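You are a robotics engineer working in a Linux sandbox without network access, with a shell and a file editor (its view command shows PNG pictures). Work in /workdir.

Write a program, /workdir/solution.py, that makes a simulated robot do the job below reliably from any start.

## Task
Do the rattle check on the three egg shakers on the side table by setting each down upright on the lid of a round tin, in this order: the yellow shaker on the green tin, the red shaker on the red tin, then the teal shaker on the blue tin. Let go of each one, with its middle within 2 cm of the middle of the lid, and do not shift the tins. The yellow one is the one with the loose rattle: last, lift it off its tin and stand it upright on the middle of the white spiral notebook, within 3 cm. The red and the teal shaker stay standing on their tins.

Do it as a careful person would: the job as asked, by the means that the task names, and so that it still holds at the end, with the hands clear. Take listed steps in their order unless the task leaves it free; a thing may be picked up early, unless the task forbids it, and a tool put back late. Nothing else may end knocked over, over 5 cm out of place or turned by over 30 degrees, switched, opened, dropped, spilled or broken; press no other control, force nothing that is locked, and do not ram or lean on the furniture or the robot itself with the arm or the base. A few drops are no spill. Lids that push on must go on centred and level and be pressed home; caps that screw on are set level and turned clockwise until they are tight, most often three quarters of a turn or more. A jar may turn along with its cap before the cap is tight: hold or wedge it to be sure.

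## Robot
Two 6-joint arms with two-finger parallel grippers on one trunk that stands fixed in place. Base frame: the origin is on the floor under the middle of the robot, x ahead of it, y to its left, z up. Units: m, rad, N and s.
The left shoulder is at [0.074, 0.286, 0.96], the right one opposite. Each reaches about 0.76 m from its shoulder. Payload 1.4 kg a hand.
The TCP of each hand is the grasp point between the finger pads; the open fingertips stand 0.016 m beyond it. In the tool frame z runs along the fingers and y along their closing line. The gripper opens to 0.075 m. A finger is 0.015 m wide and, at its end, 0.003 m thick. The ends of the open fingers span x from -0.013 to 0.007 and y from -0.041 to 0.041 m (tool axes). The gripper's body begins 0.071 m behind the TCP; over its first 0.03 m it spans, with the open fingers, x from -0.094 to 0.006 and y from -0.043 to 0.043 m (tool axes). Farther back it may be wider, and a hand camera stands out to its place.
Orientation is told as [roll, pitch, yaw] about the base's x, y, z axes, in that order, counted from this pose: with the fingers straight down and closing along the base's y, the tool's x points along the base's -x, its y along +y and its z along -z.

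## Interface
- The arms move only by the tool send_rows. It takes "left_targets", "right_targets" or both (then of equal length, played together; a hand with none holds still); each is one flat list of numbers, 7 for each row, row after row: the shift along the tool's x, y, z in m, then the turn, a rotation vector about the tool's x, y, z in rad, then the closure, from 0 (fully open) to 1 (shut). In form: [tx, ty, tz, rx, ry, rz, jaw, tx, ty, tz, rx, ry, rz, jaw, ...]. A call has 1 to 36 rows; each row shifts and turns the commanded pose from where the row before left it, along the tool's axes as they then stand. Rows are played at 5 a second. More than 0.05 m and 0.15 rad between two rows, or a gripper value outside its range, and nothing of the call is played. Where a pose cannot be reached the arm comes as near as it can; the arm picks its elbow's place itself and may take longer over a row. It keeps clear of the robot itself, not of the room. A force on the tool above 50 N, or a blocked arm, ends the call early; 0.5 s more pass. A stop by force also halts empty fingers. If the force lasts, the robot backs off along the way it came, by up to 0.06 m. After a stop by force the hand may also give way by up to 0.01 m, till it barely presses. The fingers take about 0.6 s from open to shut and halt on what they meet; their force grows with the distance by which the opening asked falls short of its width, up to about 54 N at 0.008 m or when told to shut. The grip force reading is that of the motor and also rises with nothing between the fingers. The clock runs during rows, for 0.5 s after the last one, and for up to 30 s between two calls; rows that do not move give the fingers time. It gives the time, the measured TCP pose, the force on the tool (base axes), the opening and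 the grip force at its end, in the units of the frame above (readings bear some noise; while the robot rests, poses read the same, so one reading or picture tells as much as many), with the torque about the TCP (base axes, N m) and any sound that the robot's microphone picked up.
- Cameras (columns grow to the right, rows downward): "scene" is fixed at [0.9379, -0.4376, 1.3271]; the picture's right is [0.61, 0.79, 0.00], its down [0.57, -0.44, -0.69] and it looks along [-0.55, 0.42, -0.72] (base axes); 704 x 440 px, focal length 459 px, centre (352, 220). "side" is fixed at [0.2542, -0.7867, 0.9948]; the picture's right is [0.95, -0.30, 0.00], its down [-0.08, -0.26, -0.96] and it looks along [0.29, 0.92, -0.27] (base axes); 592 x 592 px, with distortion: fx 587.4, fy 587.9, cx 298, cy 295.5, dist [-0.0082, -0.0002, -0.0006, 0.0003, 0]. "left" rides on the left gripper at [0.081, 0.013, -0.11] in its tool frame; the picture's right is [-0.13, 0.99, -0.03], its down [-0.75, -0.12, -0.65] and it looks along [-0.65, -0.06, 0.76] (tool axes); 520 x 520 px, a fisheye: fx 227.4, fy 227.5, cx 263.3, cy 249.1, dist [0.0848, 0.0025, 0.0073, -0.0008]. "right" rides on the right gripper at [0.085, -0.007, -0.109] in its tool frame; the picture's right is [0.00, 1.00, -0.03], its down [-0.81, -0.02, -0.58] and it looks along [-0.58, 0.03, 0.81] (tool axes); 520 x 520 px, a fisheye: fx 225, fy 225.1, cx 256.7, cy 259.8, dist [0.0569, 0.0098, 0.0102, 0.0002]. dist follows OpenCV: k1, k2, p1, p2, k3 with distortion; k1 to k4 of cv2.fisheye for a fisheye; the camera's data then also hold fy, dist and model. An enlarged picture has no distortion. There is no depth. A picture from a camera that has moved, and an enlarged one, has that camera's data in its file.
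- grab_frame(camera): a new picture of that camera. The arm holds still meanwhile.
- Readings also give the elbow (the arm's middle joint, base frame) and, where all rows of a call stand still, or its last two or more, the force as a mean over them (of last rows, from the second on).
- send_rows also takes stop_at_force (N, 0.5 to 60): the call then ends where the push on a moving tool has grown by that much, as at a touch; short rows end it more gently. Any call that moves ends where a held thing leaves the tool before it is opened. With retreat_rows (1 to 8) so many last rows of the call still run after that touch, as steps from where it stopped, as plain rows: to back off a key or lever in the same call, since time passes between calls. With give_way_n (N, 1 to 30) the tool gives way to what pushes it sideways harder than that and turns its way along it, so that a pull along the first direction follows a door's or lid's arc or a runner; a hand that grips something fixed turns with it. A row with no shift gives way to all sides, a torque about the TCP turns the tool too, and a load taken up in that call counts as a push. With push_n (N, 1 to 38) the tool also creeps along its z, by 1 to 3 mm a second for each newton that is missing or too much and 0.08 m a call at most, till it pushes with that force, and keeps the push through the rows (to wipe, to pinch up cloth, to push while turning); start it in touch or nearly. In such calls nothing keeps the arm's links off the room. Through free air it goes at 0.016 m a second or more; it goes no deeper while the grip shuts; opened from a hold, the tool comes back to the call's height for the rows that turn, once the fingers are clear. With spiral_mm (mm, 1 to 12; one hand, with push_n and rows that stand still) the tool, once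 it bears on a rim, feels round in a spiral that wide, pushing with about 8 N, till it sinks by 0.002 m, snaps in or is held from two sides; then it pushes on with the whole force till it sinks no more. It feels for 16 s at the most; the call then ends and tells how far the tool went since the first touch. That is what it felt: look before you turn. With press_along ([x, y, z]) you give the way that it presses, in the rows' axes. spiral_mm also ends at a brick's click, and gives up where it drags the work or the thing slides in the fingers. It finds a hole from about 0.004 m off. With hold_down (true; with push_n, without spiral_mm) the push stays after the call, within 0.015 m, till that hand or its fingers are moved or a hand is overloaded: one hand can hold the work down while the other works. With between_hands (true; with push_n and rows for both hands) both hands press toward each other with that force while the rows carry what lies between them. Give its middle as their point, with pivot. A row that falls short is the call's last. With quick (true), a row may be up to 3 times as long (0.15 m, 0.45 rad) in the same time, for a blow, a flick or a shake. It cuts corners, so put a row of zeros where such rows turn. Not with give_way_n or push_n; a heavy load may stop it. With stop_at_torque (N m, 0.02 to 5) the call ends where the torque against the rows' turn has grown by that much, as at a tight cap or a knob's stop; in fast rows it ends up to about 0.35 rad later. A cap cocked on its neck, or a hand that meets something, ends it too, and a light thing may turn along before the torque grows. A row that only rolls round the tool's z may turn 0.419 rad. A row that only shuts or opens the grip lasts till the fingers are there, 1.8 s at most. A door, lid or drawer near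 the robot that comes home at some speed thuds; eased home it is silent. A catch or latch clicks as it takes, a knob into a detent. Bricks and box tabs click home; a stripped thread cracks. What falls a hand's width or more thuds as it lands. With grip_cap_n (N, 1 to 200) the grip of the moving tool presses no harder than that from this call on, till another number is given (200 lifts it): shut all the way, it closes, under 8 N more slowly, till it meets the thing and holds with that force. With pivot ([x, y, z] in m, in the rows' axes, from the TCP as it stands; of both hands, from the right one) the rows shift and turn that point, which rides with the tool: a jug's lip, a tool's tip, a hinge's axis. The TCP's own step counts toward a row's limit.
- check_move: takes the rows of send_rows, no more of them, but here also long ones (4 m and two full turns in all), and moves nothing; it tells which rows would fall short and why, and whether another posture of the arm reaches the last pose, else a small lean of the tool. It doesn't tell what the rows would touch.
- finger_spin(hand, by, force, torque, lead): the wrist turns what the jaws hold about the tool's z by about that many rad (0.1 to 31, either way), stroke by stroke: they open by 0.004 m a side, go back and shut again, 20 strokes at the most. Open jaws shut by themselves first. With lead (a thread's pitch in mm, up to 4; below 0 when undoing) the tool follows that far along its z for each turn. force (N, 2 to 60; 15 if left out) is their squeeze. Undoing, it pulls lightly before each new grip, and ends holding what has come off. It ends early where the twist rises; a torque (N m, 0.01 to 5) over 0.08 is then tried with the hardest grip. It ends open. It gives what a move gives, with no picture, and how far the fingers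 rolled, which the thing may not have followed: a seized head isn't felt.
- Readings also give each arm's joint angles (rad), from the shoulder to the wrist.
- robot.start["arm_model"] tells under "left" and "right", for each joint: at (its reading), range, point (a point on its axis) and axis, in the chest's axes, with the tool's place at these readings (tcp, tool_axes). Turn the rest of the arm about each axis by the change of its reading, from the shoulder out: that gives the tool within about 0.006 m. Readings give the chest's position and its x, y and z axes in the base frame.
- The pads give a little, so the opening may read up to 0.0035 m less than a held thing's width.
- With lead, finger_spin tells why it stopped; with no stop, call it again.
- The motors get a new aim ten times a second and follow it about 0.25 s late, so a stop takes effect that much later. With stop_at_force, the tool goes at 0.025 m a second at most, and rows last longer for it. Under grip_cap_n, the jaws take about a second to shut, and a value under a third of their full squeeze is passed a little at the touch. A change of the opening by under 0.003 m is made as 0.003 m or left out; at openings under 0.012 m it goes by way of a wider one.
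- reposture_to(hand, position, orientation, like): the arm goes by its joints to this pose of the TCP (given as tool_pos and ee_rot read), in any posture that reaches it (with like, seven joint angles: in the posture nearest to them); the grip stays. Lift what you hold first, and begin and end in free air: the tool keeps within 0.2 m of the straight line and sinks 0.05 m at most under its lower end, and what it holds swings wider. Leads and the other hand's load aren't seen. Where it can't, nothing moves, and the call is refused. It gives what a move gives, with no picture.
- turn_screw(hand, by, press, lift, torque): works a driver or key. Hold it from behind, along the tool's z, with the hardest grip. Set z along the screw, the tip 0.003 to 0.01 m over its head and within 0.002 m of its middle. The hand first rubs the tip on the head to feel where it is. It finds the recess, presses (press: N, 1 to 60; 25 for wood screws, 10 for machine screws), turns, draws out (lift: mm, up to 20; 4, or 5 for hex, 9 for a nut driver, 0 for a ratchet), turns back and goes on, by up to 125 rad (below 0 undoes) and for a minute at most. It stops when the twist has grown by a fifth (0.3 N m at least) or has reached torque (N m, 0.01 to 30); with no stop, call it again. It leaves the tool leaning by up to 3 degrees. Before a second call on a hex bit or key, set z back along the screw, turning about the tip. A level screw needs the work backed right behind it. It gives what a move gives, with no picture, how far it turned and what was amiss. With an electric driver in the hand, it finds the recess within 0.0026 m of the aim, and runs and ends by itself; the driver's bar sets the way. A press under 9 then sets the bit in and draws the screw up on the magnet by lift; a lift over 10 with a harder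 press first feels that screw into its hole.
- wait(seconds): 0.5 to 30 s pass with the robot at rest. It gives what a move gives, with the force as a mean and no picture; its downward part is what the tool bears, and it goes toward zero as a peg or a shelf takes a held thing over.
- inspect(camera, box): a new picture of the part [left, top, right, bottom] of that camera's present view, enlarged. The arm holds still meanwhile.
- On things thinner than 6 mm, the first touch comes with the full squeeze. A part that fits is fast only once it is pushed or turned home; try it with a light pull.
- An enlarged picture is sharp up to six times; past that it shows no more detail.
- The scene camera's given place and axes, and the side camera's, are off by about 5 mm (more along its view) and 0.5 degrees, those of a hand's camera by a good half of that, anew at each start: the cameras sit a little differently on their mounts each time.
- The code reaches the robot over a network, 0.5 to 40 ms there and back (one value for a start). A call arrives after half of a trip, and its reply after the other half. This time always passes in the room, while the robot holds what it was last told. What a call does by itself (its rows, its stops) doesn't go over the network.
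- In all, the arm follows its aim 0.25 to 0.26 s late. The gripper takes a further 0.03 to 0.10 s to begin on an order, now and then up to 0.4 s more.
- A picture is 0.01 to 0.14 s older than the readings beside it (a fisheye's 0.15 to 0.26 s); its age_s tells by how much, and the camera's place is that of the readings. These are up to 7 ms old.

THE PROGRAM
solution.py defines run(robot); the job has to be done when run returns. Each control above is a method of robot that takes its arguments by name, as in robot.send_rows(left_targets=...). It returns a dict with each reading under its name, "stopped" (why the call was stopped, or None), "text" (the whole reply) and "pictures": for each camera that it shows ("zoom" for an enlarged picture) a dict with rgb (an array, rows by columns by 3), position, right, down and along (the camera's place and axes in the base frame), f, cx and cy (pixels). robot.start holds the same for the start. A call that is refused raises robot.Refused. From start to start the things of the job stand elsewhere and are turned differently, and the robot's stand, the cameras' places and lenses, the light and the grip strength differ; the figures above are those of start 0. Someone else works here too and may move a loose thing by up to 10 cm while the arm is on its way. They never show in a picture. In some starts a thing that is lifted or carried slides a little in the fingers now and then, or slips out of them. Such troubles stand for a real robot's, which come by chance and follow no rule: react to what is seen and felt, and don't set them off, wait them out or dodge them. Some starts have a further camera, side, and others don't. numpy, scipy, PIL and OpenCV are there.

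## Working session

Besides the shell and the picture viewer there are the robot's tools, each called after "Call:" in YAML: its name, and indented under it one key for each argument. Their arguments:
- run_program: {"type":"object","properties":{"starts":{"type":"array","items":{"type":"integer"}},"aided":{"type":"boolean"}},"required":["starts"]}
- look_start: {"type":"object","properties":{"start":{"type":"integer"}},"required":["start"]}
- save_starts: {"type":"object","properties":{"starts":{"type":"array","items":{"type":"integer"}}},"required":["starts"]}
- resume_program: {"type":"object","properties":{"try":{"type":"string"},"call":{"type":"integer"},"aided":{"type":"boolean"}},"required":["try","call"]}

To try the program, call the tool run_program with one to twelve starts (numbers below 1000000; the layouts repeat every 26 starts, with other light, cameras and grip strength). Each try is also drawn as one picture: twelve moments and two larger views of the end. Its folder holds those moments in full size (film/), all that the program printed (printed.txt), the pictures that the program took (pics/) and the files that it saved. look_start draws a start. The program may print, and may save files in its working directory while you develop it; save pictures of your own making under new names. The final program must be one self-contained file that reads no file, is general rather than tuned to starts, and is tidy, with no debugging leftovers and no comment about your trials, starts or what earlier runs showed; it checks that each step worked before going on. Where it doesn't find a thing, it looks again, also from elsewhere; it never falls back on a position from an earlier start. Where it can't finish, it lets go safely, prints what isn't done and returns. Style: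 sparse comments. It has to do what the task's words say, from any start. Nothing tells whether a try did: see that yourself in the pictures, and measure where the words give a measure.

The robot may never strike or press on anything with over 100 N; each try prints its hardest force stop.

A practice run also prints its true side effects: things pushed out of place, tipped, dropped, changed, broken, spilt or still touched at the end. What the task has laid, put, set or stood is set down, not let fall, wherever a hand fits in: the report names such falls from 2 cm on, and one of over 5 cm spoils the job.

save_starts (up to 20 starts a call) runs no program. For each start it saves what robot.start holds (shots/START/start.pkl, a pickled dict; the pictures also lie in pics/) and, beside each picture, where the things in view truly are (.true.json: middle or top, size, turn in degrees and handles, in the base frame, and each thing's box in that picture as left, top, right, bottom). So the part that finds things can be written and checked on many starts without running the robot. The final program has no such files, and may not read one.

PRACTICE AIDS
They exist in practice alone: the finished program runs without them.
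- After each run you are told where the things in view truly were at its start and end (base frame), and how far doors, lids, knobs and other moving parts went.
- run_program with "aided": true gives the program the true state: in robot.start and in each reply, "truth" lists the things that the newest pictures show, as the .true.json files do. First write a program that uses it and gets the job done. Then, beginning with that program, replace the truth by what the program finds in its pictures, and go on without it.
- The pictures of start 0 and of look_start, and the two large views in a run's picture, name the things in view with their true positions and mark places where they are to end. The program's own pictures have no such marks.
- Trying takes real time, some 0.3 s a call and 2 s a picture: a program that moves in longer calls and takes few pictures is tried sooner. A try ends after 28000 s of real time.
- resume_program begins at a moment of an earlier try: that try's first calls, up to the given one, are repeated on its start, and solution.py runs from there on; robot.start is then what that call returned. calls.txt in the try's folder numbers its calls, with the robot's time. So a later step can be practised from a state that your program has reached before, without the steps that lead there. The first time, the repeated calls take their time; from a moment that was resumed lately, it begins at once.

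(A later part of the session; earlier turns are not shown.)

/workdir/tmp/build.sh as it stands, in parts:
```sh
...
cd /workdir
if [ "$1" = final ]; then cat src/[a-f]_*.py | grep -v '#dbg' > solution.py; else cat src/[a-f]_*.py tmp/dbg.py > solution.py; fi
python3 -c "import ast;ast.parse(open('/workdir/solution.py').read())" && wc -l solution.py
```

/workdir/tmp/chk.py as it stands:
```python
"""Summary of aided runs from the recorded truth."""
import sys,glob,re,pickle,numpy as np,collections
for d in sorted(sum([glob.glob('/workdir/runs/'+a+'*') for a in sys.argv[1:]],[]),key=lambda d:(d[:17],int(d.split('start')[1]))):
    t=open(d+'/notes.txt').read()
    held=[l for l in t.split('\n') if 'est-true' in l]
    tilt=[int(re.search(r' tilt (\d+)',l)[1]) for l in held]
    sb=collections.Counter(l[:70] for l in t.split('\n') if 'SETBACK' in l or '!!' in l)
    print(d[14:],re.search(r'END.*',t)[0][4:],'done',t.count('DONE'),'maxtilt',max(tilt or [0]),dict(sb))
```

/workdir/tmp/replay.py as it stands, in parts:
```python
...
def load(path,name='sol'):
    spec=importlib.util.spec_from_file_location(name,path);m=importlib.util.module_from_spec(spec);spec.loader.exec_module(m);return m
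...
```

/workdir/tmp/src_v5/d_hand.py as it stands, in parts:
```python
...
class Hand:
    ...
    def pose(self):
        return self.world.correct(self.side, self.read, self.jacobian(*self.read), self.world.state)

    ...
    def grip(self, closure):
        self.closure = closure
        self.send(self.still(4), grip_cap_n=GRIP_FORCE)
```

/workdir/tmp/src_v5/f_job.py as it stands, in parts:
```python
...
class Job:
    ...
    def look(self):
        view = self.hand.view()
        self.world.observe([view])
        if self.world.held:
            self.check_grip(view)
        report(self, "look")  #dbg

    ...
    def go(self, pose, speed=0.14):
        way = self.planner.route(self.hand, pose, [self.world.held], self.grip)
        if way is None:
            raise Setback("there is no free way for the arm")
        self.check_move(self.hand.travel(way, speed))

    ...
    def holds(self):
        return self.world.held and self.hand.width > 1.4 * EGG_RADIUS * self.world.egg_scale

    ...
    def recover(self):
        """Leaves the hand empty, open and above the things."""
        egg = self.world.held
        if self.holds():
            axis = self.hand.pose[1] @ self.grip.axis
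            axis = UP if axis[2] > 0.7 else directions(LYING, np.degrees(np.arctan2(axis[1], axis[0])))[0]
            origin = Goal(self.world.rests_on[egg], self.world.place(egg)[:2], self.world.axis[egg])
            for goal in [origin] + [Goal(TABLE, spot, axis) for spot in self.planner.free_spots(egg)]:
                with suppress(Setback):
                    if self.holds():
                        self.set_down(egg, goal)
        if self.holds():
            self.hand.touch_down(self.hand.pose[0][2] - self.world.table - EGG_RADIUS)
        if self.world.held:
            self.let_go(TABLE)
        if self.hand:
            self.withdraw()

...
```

View /workdir/runs/015_start7/film.png

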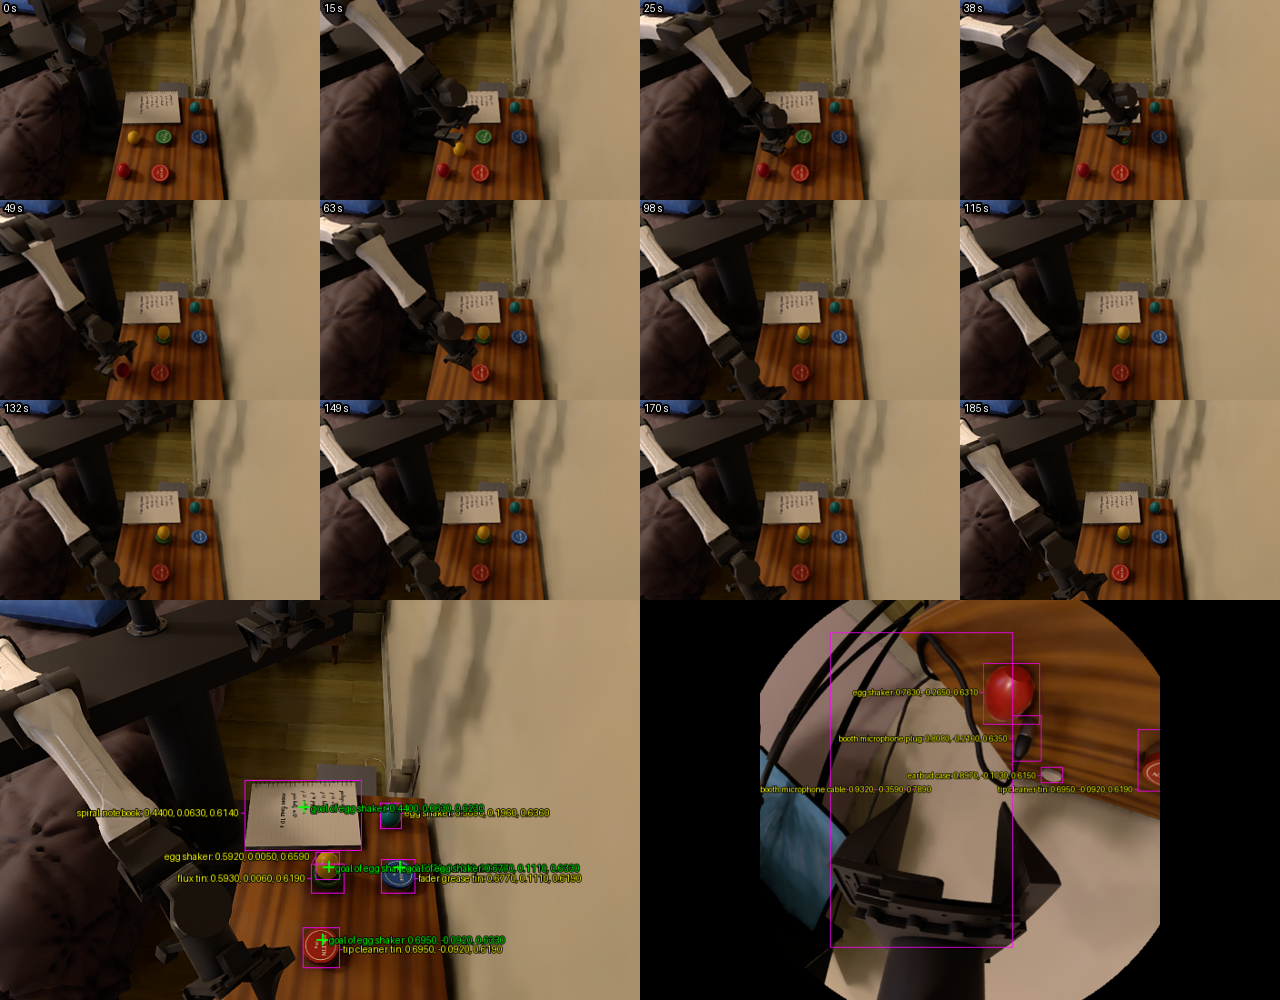

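```bash
cd /workdir && cat tmp/ed.py && python3 - <<'E'
import re
p='src/f_job.py';s=open(p).read()
s=s.replace('''        egg = self.world.held
        if self.holds():
            axis = self.hand.pose[1] @ self.grip.axis
''','''        egg = self.world.held
        if self.holds():
            self.look()
            axis = self.hand.pose[1] @ self.grip.axis
''')
s=s.replace('check_move','confirm')
open(p,'w').write(s)
p='tmp/dbg.py';s=open(p).read().replace('DROP=1','DROP=0');open(p,'w').write(s)
E
grep -n "confirm" src/*.py; tmp/build.sh
```

```text
import re
def sub(f,a,b,n=1):
    s=open(f).read();assert s.count(a)>=1,(f,a);assert n!=1 or s.count(a)==1,(f,a,s.count(a));open(f,'w').write(s.replace(a,b))
def cut(f,a,b,new):
    s=open(f).read();i=s.index(a);j=s.index(b,i);open(f,'w').write(s[:i]+new+s[j:])
A,B,C,D,E,F=['/workdir/src/'+n for n in 'a_kin.py b_vision.py c_world.py d_hand.py e_plan.py f_job.py'.split()]
src/f_job.py:106:        self.confirm(self.hand.travel(way, speed))
src/f_job.py:109:        self.confirm(self.hand.nudge(shift, axes))
src/f_job.py:111:    def confirm(self, came_through):
1622 solution.py
```

Call:
run_program:
  starts: [52,60,62,64,67,69,71,74,75,58,70,77]
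  aided: true

```text
start 52: the program ran to its end; ended at 120 s after 108 calls; force stops 0; side effects: none; picture: runs/016_start52/film.png
truly, at the start (base frame, m): egg shaker middle [0.517, -0.203, 0.654], turned -44.0 degrees; flux tin middle [0.596, -0.127, 0.636], turned -66.0 degrees; egg shaker middle [0.604, -0.293, 0.654], turned -35.0 degrees; tip cleaner tin middle [0.688, -0.215, 0.636], turned -67.0 degrees; egg shaker middle [0.585, 0.084, 0.654], turned -47.0 degrees; fader grease tin middle [0.684, -0.016, 0.636], turned -35.0 degrees; spiral notebook middle [0.441, -0.042, 0.631], turned -43.0 degrees
truly, at the end (base frame, m): egg shaker middle [0.439, -0.039, 0.667], turned -24.0 degrees; flux tin middle [0.599, -0.124, 0.636], turned -66.0 degrees; egg shaker middle [0.69, -0.215, 0.678], turned -25.0 degrees; tip cleaner tin middle [0.688, -0.215, 0.636], turned -67.0 degrees; egg shaker middle [0.679, -0.014, 0.678], turned -58.0 degrees; fader grease tin middle [0.685, -0.018, 0.636], turned -35.0 degrees; spiral notebook middle [0.441, -0.042, 0.631], turned -43.0 degrees
truly, parts that move: booth microphone plug latch turns from 0 (shut) to 11 (open) degrees: -0 at the start, -0 to -0 on the way, -0 at the end

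start 60: the program ran to its end; ended at 135 s after 112 calls; force stops 0; side effects: none; picture: runs/016_start60/film.png
truly, at the start (base frame, m): egg shaker middle [0.464, -0.104, 0.587], turned -68.0 degrees; flux tin middle [0.564, 0.021, 0.571], turned -150.0 degrees; egg shaker middle [0.559, -0.145, 0.587], turned 169.0 degrees; tip cleaner tin middle [0.665, -0.046, 0.571], turned -160.0 degrees; egg shaker middle [0.53, 0.159, 0.587], turned -118.0 degrees; fader grease tin middle [0.688, 0.085, 0.571], turned -15.0 degrees; spiral notebook middle [0.385, 0.052, 0.566], turned -43.0 degrees
truly, at the end (base frame, m): egg shaker middle [0.383, 0.049, 0.599], turned -57.0 degrees; flux tin middle [0.564, 0.021, 0.571], turned -150.0 degrees; egg shaker middle [0.657, -0.048, 0.608], turned 174.0 degrees; tip cleaner tin middle [0.665, -0.046, 0.571], turned -160.0 degrees; egg shaker middle [0.679, 0.087, 0.608], turned -103.0 degrees; fader grease tin middle [0.688, 0.085, 0.571], turned -15.0 degrees; spiral notebook middle [0.385, 0.052, 0.566], turned -43.0 degrees; booth microphone plug middle [0.689, -0.222, 0.585], turned -34.0 degrees
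truly, parts that move: booth microphone plug latch turns from 0 (shut) to 11 (open) degrees: -0 at the start, -0 to -0 on the way, -0 at the end

start 62: the program ran to its end; ended at 129 s after 110 calls; force stops 0; side effects: none; picture: runs/016_start62/film.png
truly, at the start (base frame, m): egg shaker middle [0.509, -0.133, 0.622], turned -113.0 degrees; flux tin middle [0.616, -0.065, 0.604], turned -156.0 degrees; egg shaker middle [0.604, -0.308, 0.622], turned -100.0 degrees; tip cleaner tin middle [0.678, -0.144, 0.604], turned 11.0 degrees; egg shaker middle [0.564, 0.111, 0.622], turned -42.0 degrees; fader grease tin middle [0.697, -0.014, 0.604], turned 85.0 degrees; spiral notebook middle [0.427, -0.005, 0.599], turned -44.0 degrees
truly, at the end (base frame, m): egg shaker middle [0.425, -0.011, 0.634], turned -95.0 degrees; flux tin middle [0.617, -0.062, 0.604], turned -156.0 degrees; egg shaker middle [0.677, -0.143, 0.644], turned -85.0 degrees; tip cleaner tin middle [0.678, -0.144, 0.604], turned 11.0 degrees; egg shaker middle [0.689, -0.012, 0.644], turned -52.0 degrees; fader grease tin middle [0.698, -0.015, 0.604], turned 85.0 degrees; spiral notebook middle [0.427, -0.005, 0.599], turned -44.0 degrees
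truly, parts that move: booth microphone plug latch turns from 0 (shut) to 11 (open) degrees: -0 at the start, -0 to -0 on the way, -0 at the end

start 64: the program ran to its end; ended at 132 s after 116 calls; force stops 0; side effects: none; picture: runs/016_start64/film.png
truly, at the start (base frame, m): egg shaker middle [0.461, -0.094, 0.653], turned -77.0 degrees; flux tin middle [0.545, 0.001, 0.635], turned -62.0 degrees; egg shaker middle [0.6, -0.204, 0.653], turned 103.0 degrees; tip cleaner tin middle [0.686, 0.017, 0.635], turned -151.0 degrees; egg shaker middle [0.563, 0.195, 0.653], turned 95.0 degrees; fader grease tin middle [0.658, 0.091, 0.635], turned -35.0 degrees; spiral notebook middle [0.391, 0.089, 0.63], turned -51.0 degrees
truly, at the end (base frame, m): egg shaker middle [0.393, 0.088, 0.666], turned -52.0 degrees; flux tin middle [0.545, 0.001, 0.635], turned -62.0 degrees; egg shaker middle [0.682, 0.016, 0.677], turned 128.0 degrees; tip cleaner tin middle [0.687, 0.017, 0.635], turned -151.0 degrees; egg shaker middle [0.662, 0.089, 0.677], turned 100.0 degrees; fader grease tin middle [0.658, 0.091, 0.635], turned -35.0 degrees; spiral notebook middle [0.391, 0.089, 0.63], turned -51.0 degrees
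truly, parts that move: booth microphone plug latch turns from 0 (shut) to 11 (open) degrees: -0 at the start, -0 to -0 on the way, -0 at the end

start 67: the program ran to its end; ended at 128 s after 113 calls; force stops 0; side effects: none; picture: runs/016_start67/film.png
truly, at the start (base frame, m): egg shaker middle [0.571, -0.168, 0.648], turned 173.0 degrees; flux tin middle [0.65, -0.093, 0.63], turned -174.0 degrees; egg shaker middle [0.675, -0.302, 0.648], turned -13.0 degrees; tip cleaner tin middle [0.724, -0.204, 0.63], turned -85.0 degrees; egg shaker middle [0.597, 0.135, 0.648], turned -44.0 degrees; fader grease tin middle [0.71, 0.014, 0.63], turned 18.0 degrees; spiral notebook middle [0.466, 0.027, 0.625], turned -44.0 degrees
truly, at the end (base frame, m): egg shaker middle [0.465, 0.026, 0.661], turned -162.0 degrees; flux tin middle [0.656, -0.092, 0.63], turned -174.0 degrees; egg shaker middle [0.721, -0.204, 0.672], turned -3.0 degrees; tip cleaner tin middle [0.726, -0.203, 0.63], turned -85.0 degrees; egg shaker middle [0.699, 0.017, 0.672], turned -54.0 degrees; fader grease tin middle [0.713, 0.012, 0.63], turned 18.0 degrees; spiral notebook middle [0.466, 0.027, 0.625], turned -44.0 degrees
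truly, parts that move: booth microphone plug latch turns from 0 (shut) to 11 (open) degrees: -0 at the start, -0 to -0 on the way, -0 at the end

start 69: the program ran to its end; ended at 131 s after 112 calls; force stops 0; side effects: none; picture: runs/016_start69/film.png
truly, at the start (base frame, m): egg shaker middle [0.49, -0.058, 0.585], turned -29.0 degrees; flux tin middle [0.54, 0.0, 0.569], turned 122.0 degrees; egg shaker middle [0.583, -0.09, 0.585], turned -114.0 degrees; tip cleaner tin middle [0.681, -0.04, 0.569], turned -157.0 degrees; egg shaker middle [0.512, 0.195, 0.585], turned -88.0 degrees; fader grease tin middle [0.65, 0.069, 0.569], turned -68.0 degrees; spiral notebook middle [0.389, 0.088, 0.564], turned -37.0 degrees
truly, at the end (base frame, m): egg shaker middle [0.389, 0.087, 0.596], turned -10.0 degrees; flux tin middle [0.54, 0.0, 0.569], turned 122.0 degrees; egg shaker middle [0.672, -0.044, 0.606], turned -114.0 degrees; tip cleaner tin middle [0.681, -0.04, 0.569], turned -157.0 degrees; egg shaker middle [0.649, 0.069, 0.606], turned -88.0 degrees; fader grease tin middle [0.651, 0.068, 0.569], turned -68.0 degrees; spiral notebook middle [0.389, 0.088, 0.564], turned -37.0 degrees
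truly, parts that move: booth microphone plug latch turns from 0 (shut) to 11 (open) degrees: -0 at the start, -0 to -0 on the way, -0 at the end

start 71: the program ran to its end; ended at 140 s after 119 calls; force stops 0; side effects: none; picture: runs/016_start71/film.png
truly, at the start (base frame, m): egg shaker middle [0.505, -0.076, 0.638], turned -177.0 degrees; flux tin middle [0.555, 0.1, 0.62], turned 115.0 degrees; egg shaker middle [0.67, -0.111, 0.638], turned -106.0 degrees; tip cleaner tin middle [0.681, 0.03, 0.62], turned -88.0 degrees; egg shaker middle [0.524, 0.235, 0.638], turned 8.0 degrees; fader grease tin middle [0.664, 0.172, 0.62], turned 120.0 degrees; spiral notebook middle [0.374, 0.135, 0.615], turned -43.0 degrees; booth microphone plug middle [0.729, -0.2, 0.636], turned -65.0 degrees
truly, at the end (base frame, m): egg shaker middle [0.371, 0.139, 0.65], turned -165.0 degrees; flux tin middle [0.555, 0.1, 0.62], turned 115.0 degrees; egg shaker middle [0.675, 0.031, 0.661], turned -96.0 degrees; tip cleaner tin middle [0.682, 0.03, 0.62], turned -88.0 degrees; egg shaker middle [0.66, 0.172, 0.661], turned 49.0 degrees; fader grease tin middle [0.664, 0.171, 0.62], turned 120.0 degrees; spiral notebook middle [0.374, 0.135, 0.615], turned -43.0 degrees; booth microphone plug middle [0.729, -0.2, 0.636], turned -65.0 degrees
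truly, parts that move: booth microphone plug latch turns from 0 (shut) to 11 (open) degrees: -0 at the start, -0 to -0 on the way, -0 at the end

start 74: the program ran to its end; ended at 130 s after 114 calls; force stops 0; side effects: none; picture: runs/016_start74/film.png
truly, at the start (base frame, m): egg shaker middle [0.448, -0.115, 0.586], turned -23.0 degrees; flux tin middle [0.581, -0.033, 0.57], turned -56.0 degrees; egg shaker middle [0.575, -0.242, 0.586], turned -48.0 degrees; tip cleaner tin middle [0.593, -0.138, 0.57], turned -108.0 degrees; egg shaker middle [0.523, 0.12, 0.586], turned -115.0 degrees; fader grease tin middle [0.668, -0.002, 0.57], turned -45.0 degrees; spiral notebook middle [0.403, 0.028, 0.565], turned -51.0 degrees; booth microphone plug latch middle [0.68, -0.357, 0.58], turned to -0.0 degrees (shut 0.0, open 11.0); booth microphone plug middle [0.677, -0.364, 0.568], turned -19.0 degrees
truly, at the end (base frame, m): egg shaker middle [0.401, 0.026, 0.598], turned -32.0 degrees; flux tin middle [0.58, -0.033, 0.57], turned -56.0 degrees; egg shaker middle [0.593, -0.137, 0.608], turned -42.0 degrees; tip cleaner tin middle [0.595, -0.137, 0.57], turned -108.0 degrees; egg shaker middle [0.659, 0.0, 0.608], turned -125.0 degrees; fader grease tin middle [0.67, -0.004, 0.57], turned -45.0 degrees; spiral notebook middle [0.403, 0.028, 0.565], turned -51.0 degrees; booth microphone plug latch middle [0.68, -0.357, 0.58], turned to -0.0 degrees (shut 0.0, open 11.0)
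truly, parts that move: booth microphone plug latch turns from 0 (shut) to 11 (open) degrees: -0 at the start, -0 to -0 on the way, -0 at the end

start 75: the program ran to its end; ended at 131 s after 109 calls; force stops 0; side effects: none; picture: runs/016_start75/film.png
truly, at the start (base frame, m): egg shaker middle [0.574, -0.133, 0.641], turned 39.0 degrees; flux tin middle [0.643, -0.104, 0.623], turned 97.0 degrees; egg shaker middle [0.69, -0.323, 0.641], turned 115.0 degrees; tip cleaner tin middle [0.738, -0.133, 0.623], turned 51.0 degrees; egg shaker middle [0.601, 0.082, 0.641], turned -113.0 degrees; fader grease tin middle [0.705, 0.029, 0.623], turned -127.0 degrees; spiral notebook middle [0.439, -0.023, 0.618], turned 122.0 degrees
truly, at the end (base frame, m): egg shaker middle [0.438, -0.025, 0.653], turned 54.0 degrees; flux tin middle [0.645, -0.103, 0.623], turned 97.0 degrees; egg shaker middle [0.726, -0.137, 0.663], turned 125.0 degrees; tip cleaner tin middle [0.739, -0.133, 0.623], turned 51.0 degrees; egg shaker middle [0.7, 0.032, 0.663], turned -114.0 degrees; fader grease tin middle [0.708, 0.028, 0.623], turned -127.0 degrees; spiral notebook middle [0.439, -0.023, 0.618], turned 122.0 degrees
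truly, parts that move: booth microphone plug latch turns from 0 (shut) to 11 (open) degrees: -0 at the start, -0 to -0 on the way, -0 at the end

start 58: the program ran to its end; ended at 165 s after 142 calls; force stops 0; side effects: none; picture: runs/016_start58/film.png
truly, at the start (base frame, m): egg shaker middle [0.478, -0.147, 0.584], turned -6.0 degrees; flux tin middle [0.551, -0.088, 0.568], turned -155.0 degrees; egg shaker middle [0.625, -0.309, 0.584], turned 120.0 degrees; tip cleaner tin middle [0.595, -0.197, 0.568], turned 164.0 degrees; egg shaker middle [0.509, 0.102, 0.584], turned -165.0 degrees; fader grease tin middle [0.64, -0.068, 0.568], turned 150.0 degrees; spiral notebook middle [0.378, -0.007, 0.563], turned -51.0 degrees; booth microphone plug latch middle [0.669, -0.426, 0.577], turned to -0.0 degrees (shut 0.0, open 11.0); booth microphone plug middle [0.662, -0.432, 0.567], turned -24.0 degrees
truly, at the end (base frame, m): egg shaker middle [0.381, -0.012, 0.596], turned 56.0 degrees; flux tin middle [0.551, -0.088, 0.568], turned -155.0 degrees; egg shaker middle [0.592, -0.211, 0.605], turned 109.0 degrees; tip cleaner tin middle [0.597, -0.211, 0.568], turned 164.0 degrees; egg shaker middle [0.639, -0.069, 0.605], turned -175.0 degrees; fader grease tin middle [0.642, -0.067, 0.568], turned 150.0 degrees; spiral notebook middle [0.378, -0.007, 0.563], turned -51.0 degrees
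truly, parts that move: booth microphone plug latch turns from 0 (shut) to 11 (open) degrees: -0 at the start, -0 to -0 on the way, -0 at the end

start 70: the program ran to its end; ended at 122 s after 109 calls; force stops 0; side effects: none; picture: runs/016_start70/film.png
truly, at the start (base frame, m): egg shaker middle [0.473, -0.13, 0.604], turned 25.0 degrees; flux tin middle [0.532, -0.026, 0.587], turned 168.0 degrees; egg shaker middle [0.586, -0.19, 0.604], turned 29.0 degrees; tip cleaner tin middle [0.685, -0.151, 0.587], turned 5.0 degrees; egg shaker middle [0.533, 0.124, 0.604], turned 48.0 degrees; fader grease tin middle [0.674, 0.036, 0.587], turned 100.0 degrees; spiral notebook middle [0.399, 0.047, 0.582], turned -49.0 degrees
truly, at the end (base frame, m): egg shaker middle [0.398, 0.046, 0.616], turned 30.0 degrees; flux tin middle [0.533, -0.025, 0.587], turned 168.0 degrees; egg shaker middle [0.687, -0.15, 0.626], turned 28.0 degrees; tip cleaner tin middle [0.687, -0.15, 0.587], turned 5.0 degrees; egg shaker middle [0.666, 0.041, 0.626], turned 22.0 degrees; fader grease tin middle [0.678, 0.035, 0.587], turned 100.0 degrees; spiral notebook middle [0.399, 0.047, 0.582], turned -49.0 degrees
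truly, parts that move: booth microphone plug latch turns from 0 (shut) to 11 (open) degrees: -0 at the start, -0 to -0 on the way, -0 at the end

start 77: the program ran to its end; ended at 125 s after 114 calls; force stops 0; side effects: none; picture: runs/016_start77/film.png
truly, at the start (base frame, m): egg shaker middle [0.465, 0.012, 0.637], turned -30.0 degrees; flux tin middle [0.513, 0.091, 0.619], turned -55.0 degrees; egg shaker middle [0.544, -0.083, 0.637], turned -35.0 degrees; tip cleaner tin middle [0.643, 0.01, 0.619], turned -49.0 degrees; egg shaker middle [0.49, 0.301, 0.637], turned -39.0 degrees; fader grease tin middle [0.597, 0.204, 0.619], turned -38.0 degrees; spiral notebook middle [0.362, 0.154, 0.614], turned -42.0 degrees; booth microphone plug latch middle [0.681, -0.186, 0.629], turned to -0.0 degrees (shut 0.0, open 11.0)
truly, at the end (base frame, m): egg shaker middle [0.363, 0.151, 0.649], turned -16.0 degrees; flux tin middle [0.513, 0.091, 0.619], turned -55.0 degrees; egg shaker middle [0.641, 0.009, 0.66], turned -31.0 degrees; tip cleaner tin middle [0.643, 0.01, 0.619], turned -49.0 degrees; egg shaker middle [0.597, 0.204, 0.66], turned -44.0 degrees; fader grease tin middle [0.597, 0.204, 0.619], turned -38.0 degrees; spiral notebook middle [0.362, 0.154, 0.614], turned -42.0 degrees
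truly, parts that move: booth microphone plug latch turns from 0 (shut) to 11 (open) degrees: -0 at the start, -0 to -0 on the way, -0 at the end
```

```bash
cd /workdir && python3 tmp/chk.py 016; cat > tmp/shift.py <<'E'
"""When do the tins move?"""
import sys,glob,re,pickle,numpy as np
np.set_printoptions(precision=1,suppress=True,linewidth=250)
for d in sorted(sum([glob.glob('/workdir/runs/'+a+'*') for a in sys.argv[1:]],[]),key=lambda d:(d[:17],int(d.split('start')[1]))):
    s,c=pickle.load(open(d+'/rec.pkl','rb'))
    L=open(d+'/notes.txt').read().split('\n')
    last={t['name']:(0,np.array(t['centre'])) for t in s['truth'] if t['name'].endswith(' tin')}
    for i,(n,kw,r) in enumerate(c,1):
        for t in r.get('truth') or []:
            if t['name'].endswith(' tin') and r.get('pictures'):
                p=np.array(t['centre'])
                if t['name'] in last and np.linalg.norm(p-last[t['name']][1])>0.0019:
                    k=[j for j,l in enumerate(L) if l.startswith(f'  [{i} ')]
                    ctx=[l.strip()[:14] for l in L[k[0]-3:k[0]+2] if not l.startswith('  [')] if k else None
                    print(d[14:],t['name'],last[t['name']][0],i,(p-last[t['name']][1])*1000,ctx)
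                last[t['name']]=i,p
E
python3 tmp/shift.py 016 013
```

```text
016_start52 time 119.5 calls 108 cpu 17 done 4 maxtilt 5 {}
016_start58 time 164.7 calls 142 cpu 32 done 4 maxtilt 5 {'SETBACK the yellow shaker is no longer as it was': 1, '   !! cut short stopped in row 7 (right hand): the held thing left the': 1, 'SETBACK the red shaker has left the fingers': 1}
016_start60 time 135.4 calls 112 cpu 17 done 4 maxtilt 5 {}
016_start62 time 129.1 calls 110 cpu 17 done 4 maxtilt 9 {}
016_start64 time 132.4 calls 116 cpu 20 done 4 maxtilt 6 {}
016_start67 time 128.0 calls 113 cpu 18 done 4 maxtilt 2 {}
016_start69 time 131.1 calls 112 cpu 17 done 4 maxtilt 3 {}
016_start70 time 122.4 calls 109 cpu 17 done 4 maxtilt 3 {}
016_start71 time 140.0 calls 119 cpu 19 done 4 maxtilt 6 {}
016_start74 time 129.7 calls 114 cpu 20 done 4 maxtilt 2 {}
016_start75 time 130.6 calls 109 cpu 17 done 4 maxtilt 6 {}
016_start77 time 125.4 calls 114 cpu 19 done 4 maxtilt 3 {}
013_start10 flux tin 18 24 [3. 1. 0.] ['sink gap 0.0 s', 'sink gap -0.2 ', 'held 0.64 0.56', 'down [1.  0.7 ']
013_start10 fader grease tin 71 77 [ 2. -1.  0.] ['sink gap 0.0 s', 'sink gap -0.3 ', 'held 0.7 0.37 ', 'down [ 7.9 -4.']
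013_start12 tip cleaner tin 43 48 [2. 0. 0.] ['sink gap 0.6 s', 'sink gap 0.6 s', 'held 0.63 0.52', 'down [11.2  4.']
013_start25 tip cleaner tin 52 54 [-1.  2.  0.] ['down [-3.1 -0.', "DONE ('red sha"]
016_start52 flux tin 16 22 [3. 2. 0.] ['sink gap 1.0 s', 'sink gap 0.8 s', 'held 0.81 0.69', 'down [-0.7 -0.']
016_start52 fader grease tin 67 73 [ 1. -2.  0.] ['sink gap 0.1 s', 'sink gap -0.2 ', 'held 0.76 0.35', 'down [ 5.3 -2.']
016_start58 tip cleaner tin 74 76 [  2. -13.   0.] ['down [ 4.1  0.', 'misfit right r', 'misfit right r']
016_start58 fader grease tin 100 106 [2. 1. 0.] ['sink gap 0.4 s', 'sink gap -0.5 ', 'held 0.73 0.49', 'down [ 0.9 -0.']
016_start62 flux tin 16 22 [2. 1. 0.] ['sink gap -0.8 ', 'sink gap -1.1 ', 'held 0.86 0.71', 'down [ 1.9 -0.']
016_start62 flux tin 89 91 [0. 2. 0.] ['take lack [-0.', 'held 0.8 0.56 ', 'route 1.9 [arr']
016_start67 flux tin 14 21 [6. 2. 0.] ['sink gap -0.0 ', 'sink gap -0.4 ', 'held 0.84 0.65', 'down [-0.4  0.']
016_start67 tip cleaner tin 43 49 [2. 1. 0.] ['sink gap -0.2 ', 'sink gap -1.0 ', 'held 0.63 0.42', 'down [2.3 0.6 ']
016_start67 fader grease tin 69 75 [ 3. -2.  0.] ['sink gap -0.4 ', 'sink gap -0.5 ', 'held 0.8 0.33 ', 'down [10.7 -3.']
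016_start70 tip cleaner tin 41 46 [2. 1. 0.] ['sink gap 0.5 s', 'sink gap 0.0 s', 'held 0.74 0.43', 'down [-1.  -0.']
016_start70 fader grease tin 68 73 [ 4. -1.  0.] ['sink gap 0.5 s', 'sink gap 0.4 s', 'held 0.79 0.26', 'down [ 7.2 -3.']
016_start74 tip cleaner tin 45 51 [2. 1. 0.] ['sink gap 0.8 s', 'sink gap 0.7 s', 'held 0.74 0.38', 'down [ 1.9 -0.']
016_start74 fader grease tin 74 79 [ 2. -2.  0.] ['sink gap 1.3 s', 'sink gap 0.8 s', 'held 0.82 0.26', 'down [ 7.8 -2.']
016_start75 flux tin 14 20 [3. 1. 0.] ['sink gap -0.3 ', 'sink gap -0.3 ', 'held 0.75 0.64', 'down [-2.9  1.']
016_start75 fader grease tin 67 73 [ 3. -1.  0.] ['sink gap 0.1 s', 'sink gap 0.3 s', 'held 0.81 0.4 ', 'down [ 5.5 -2.']
```

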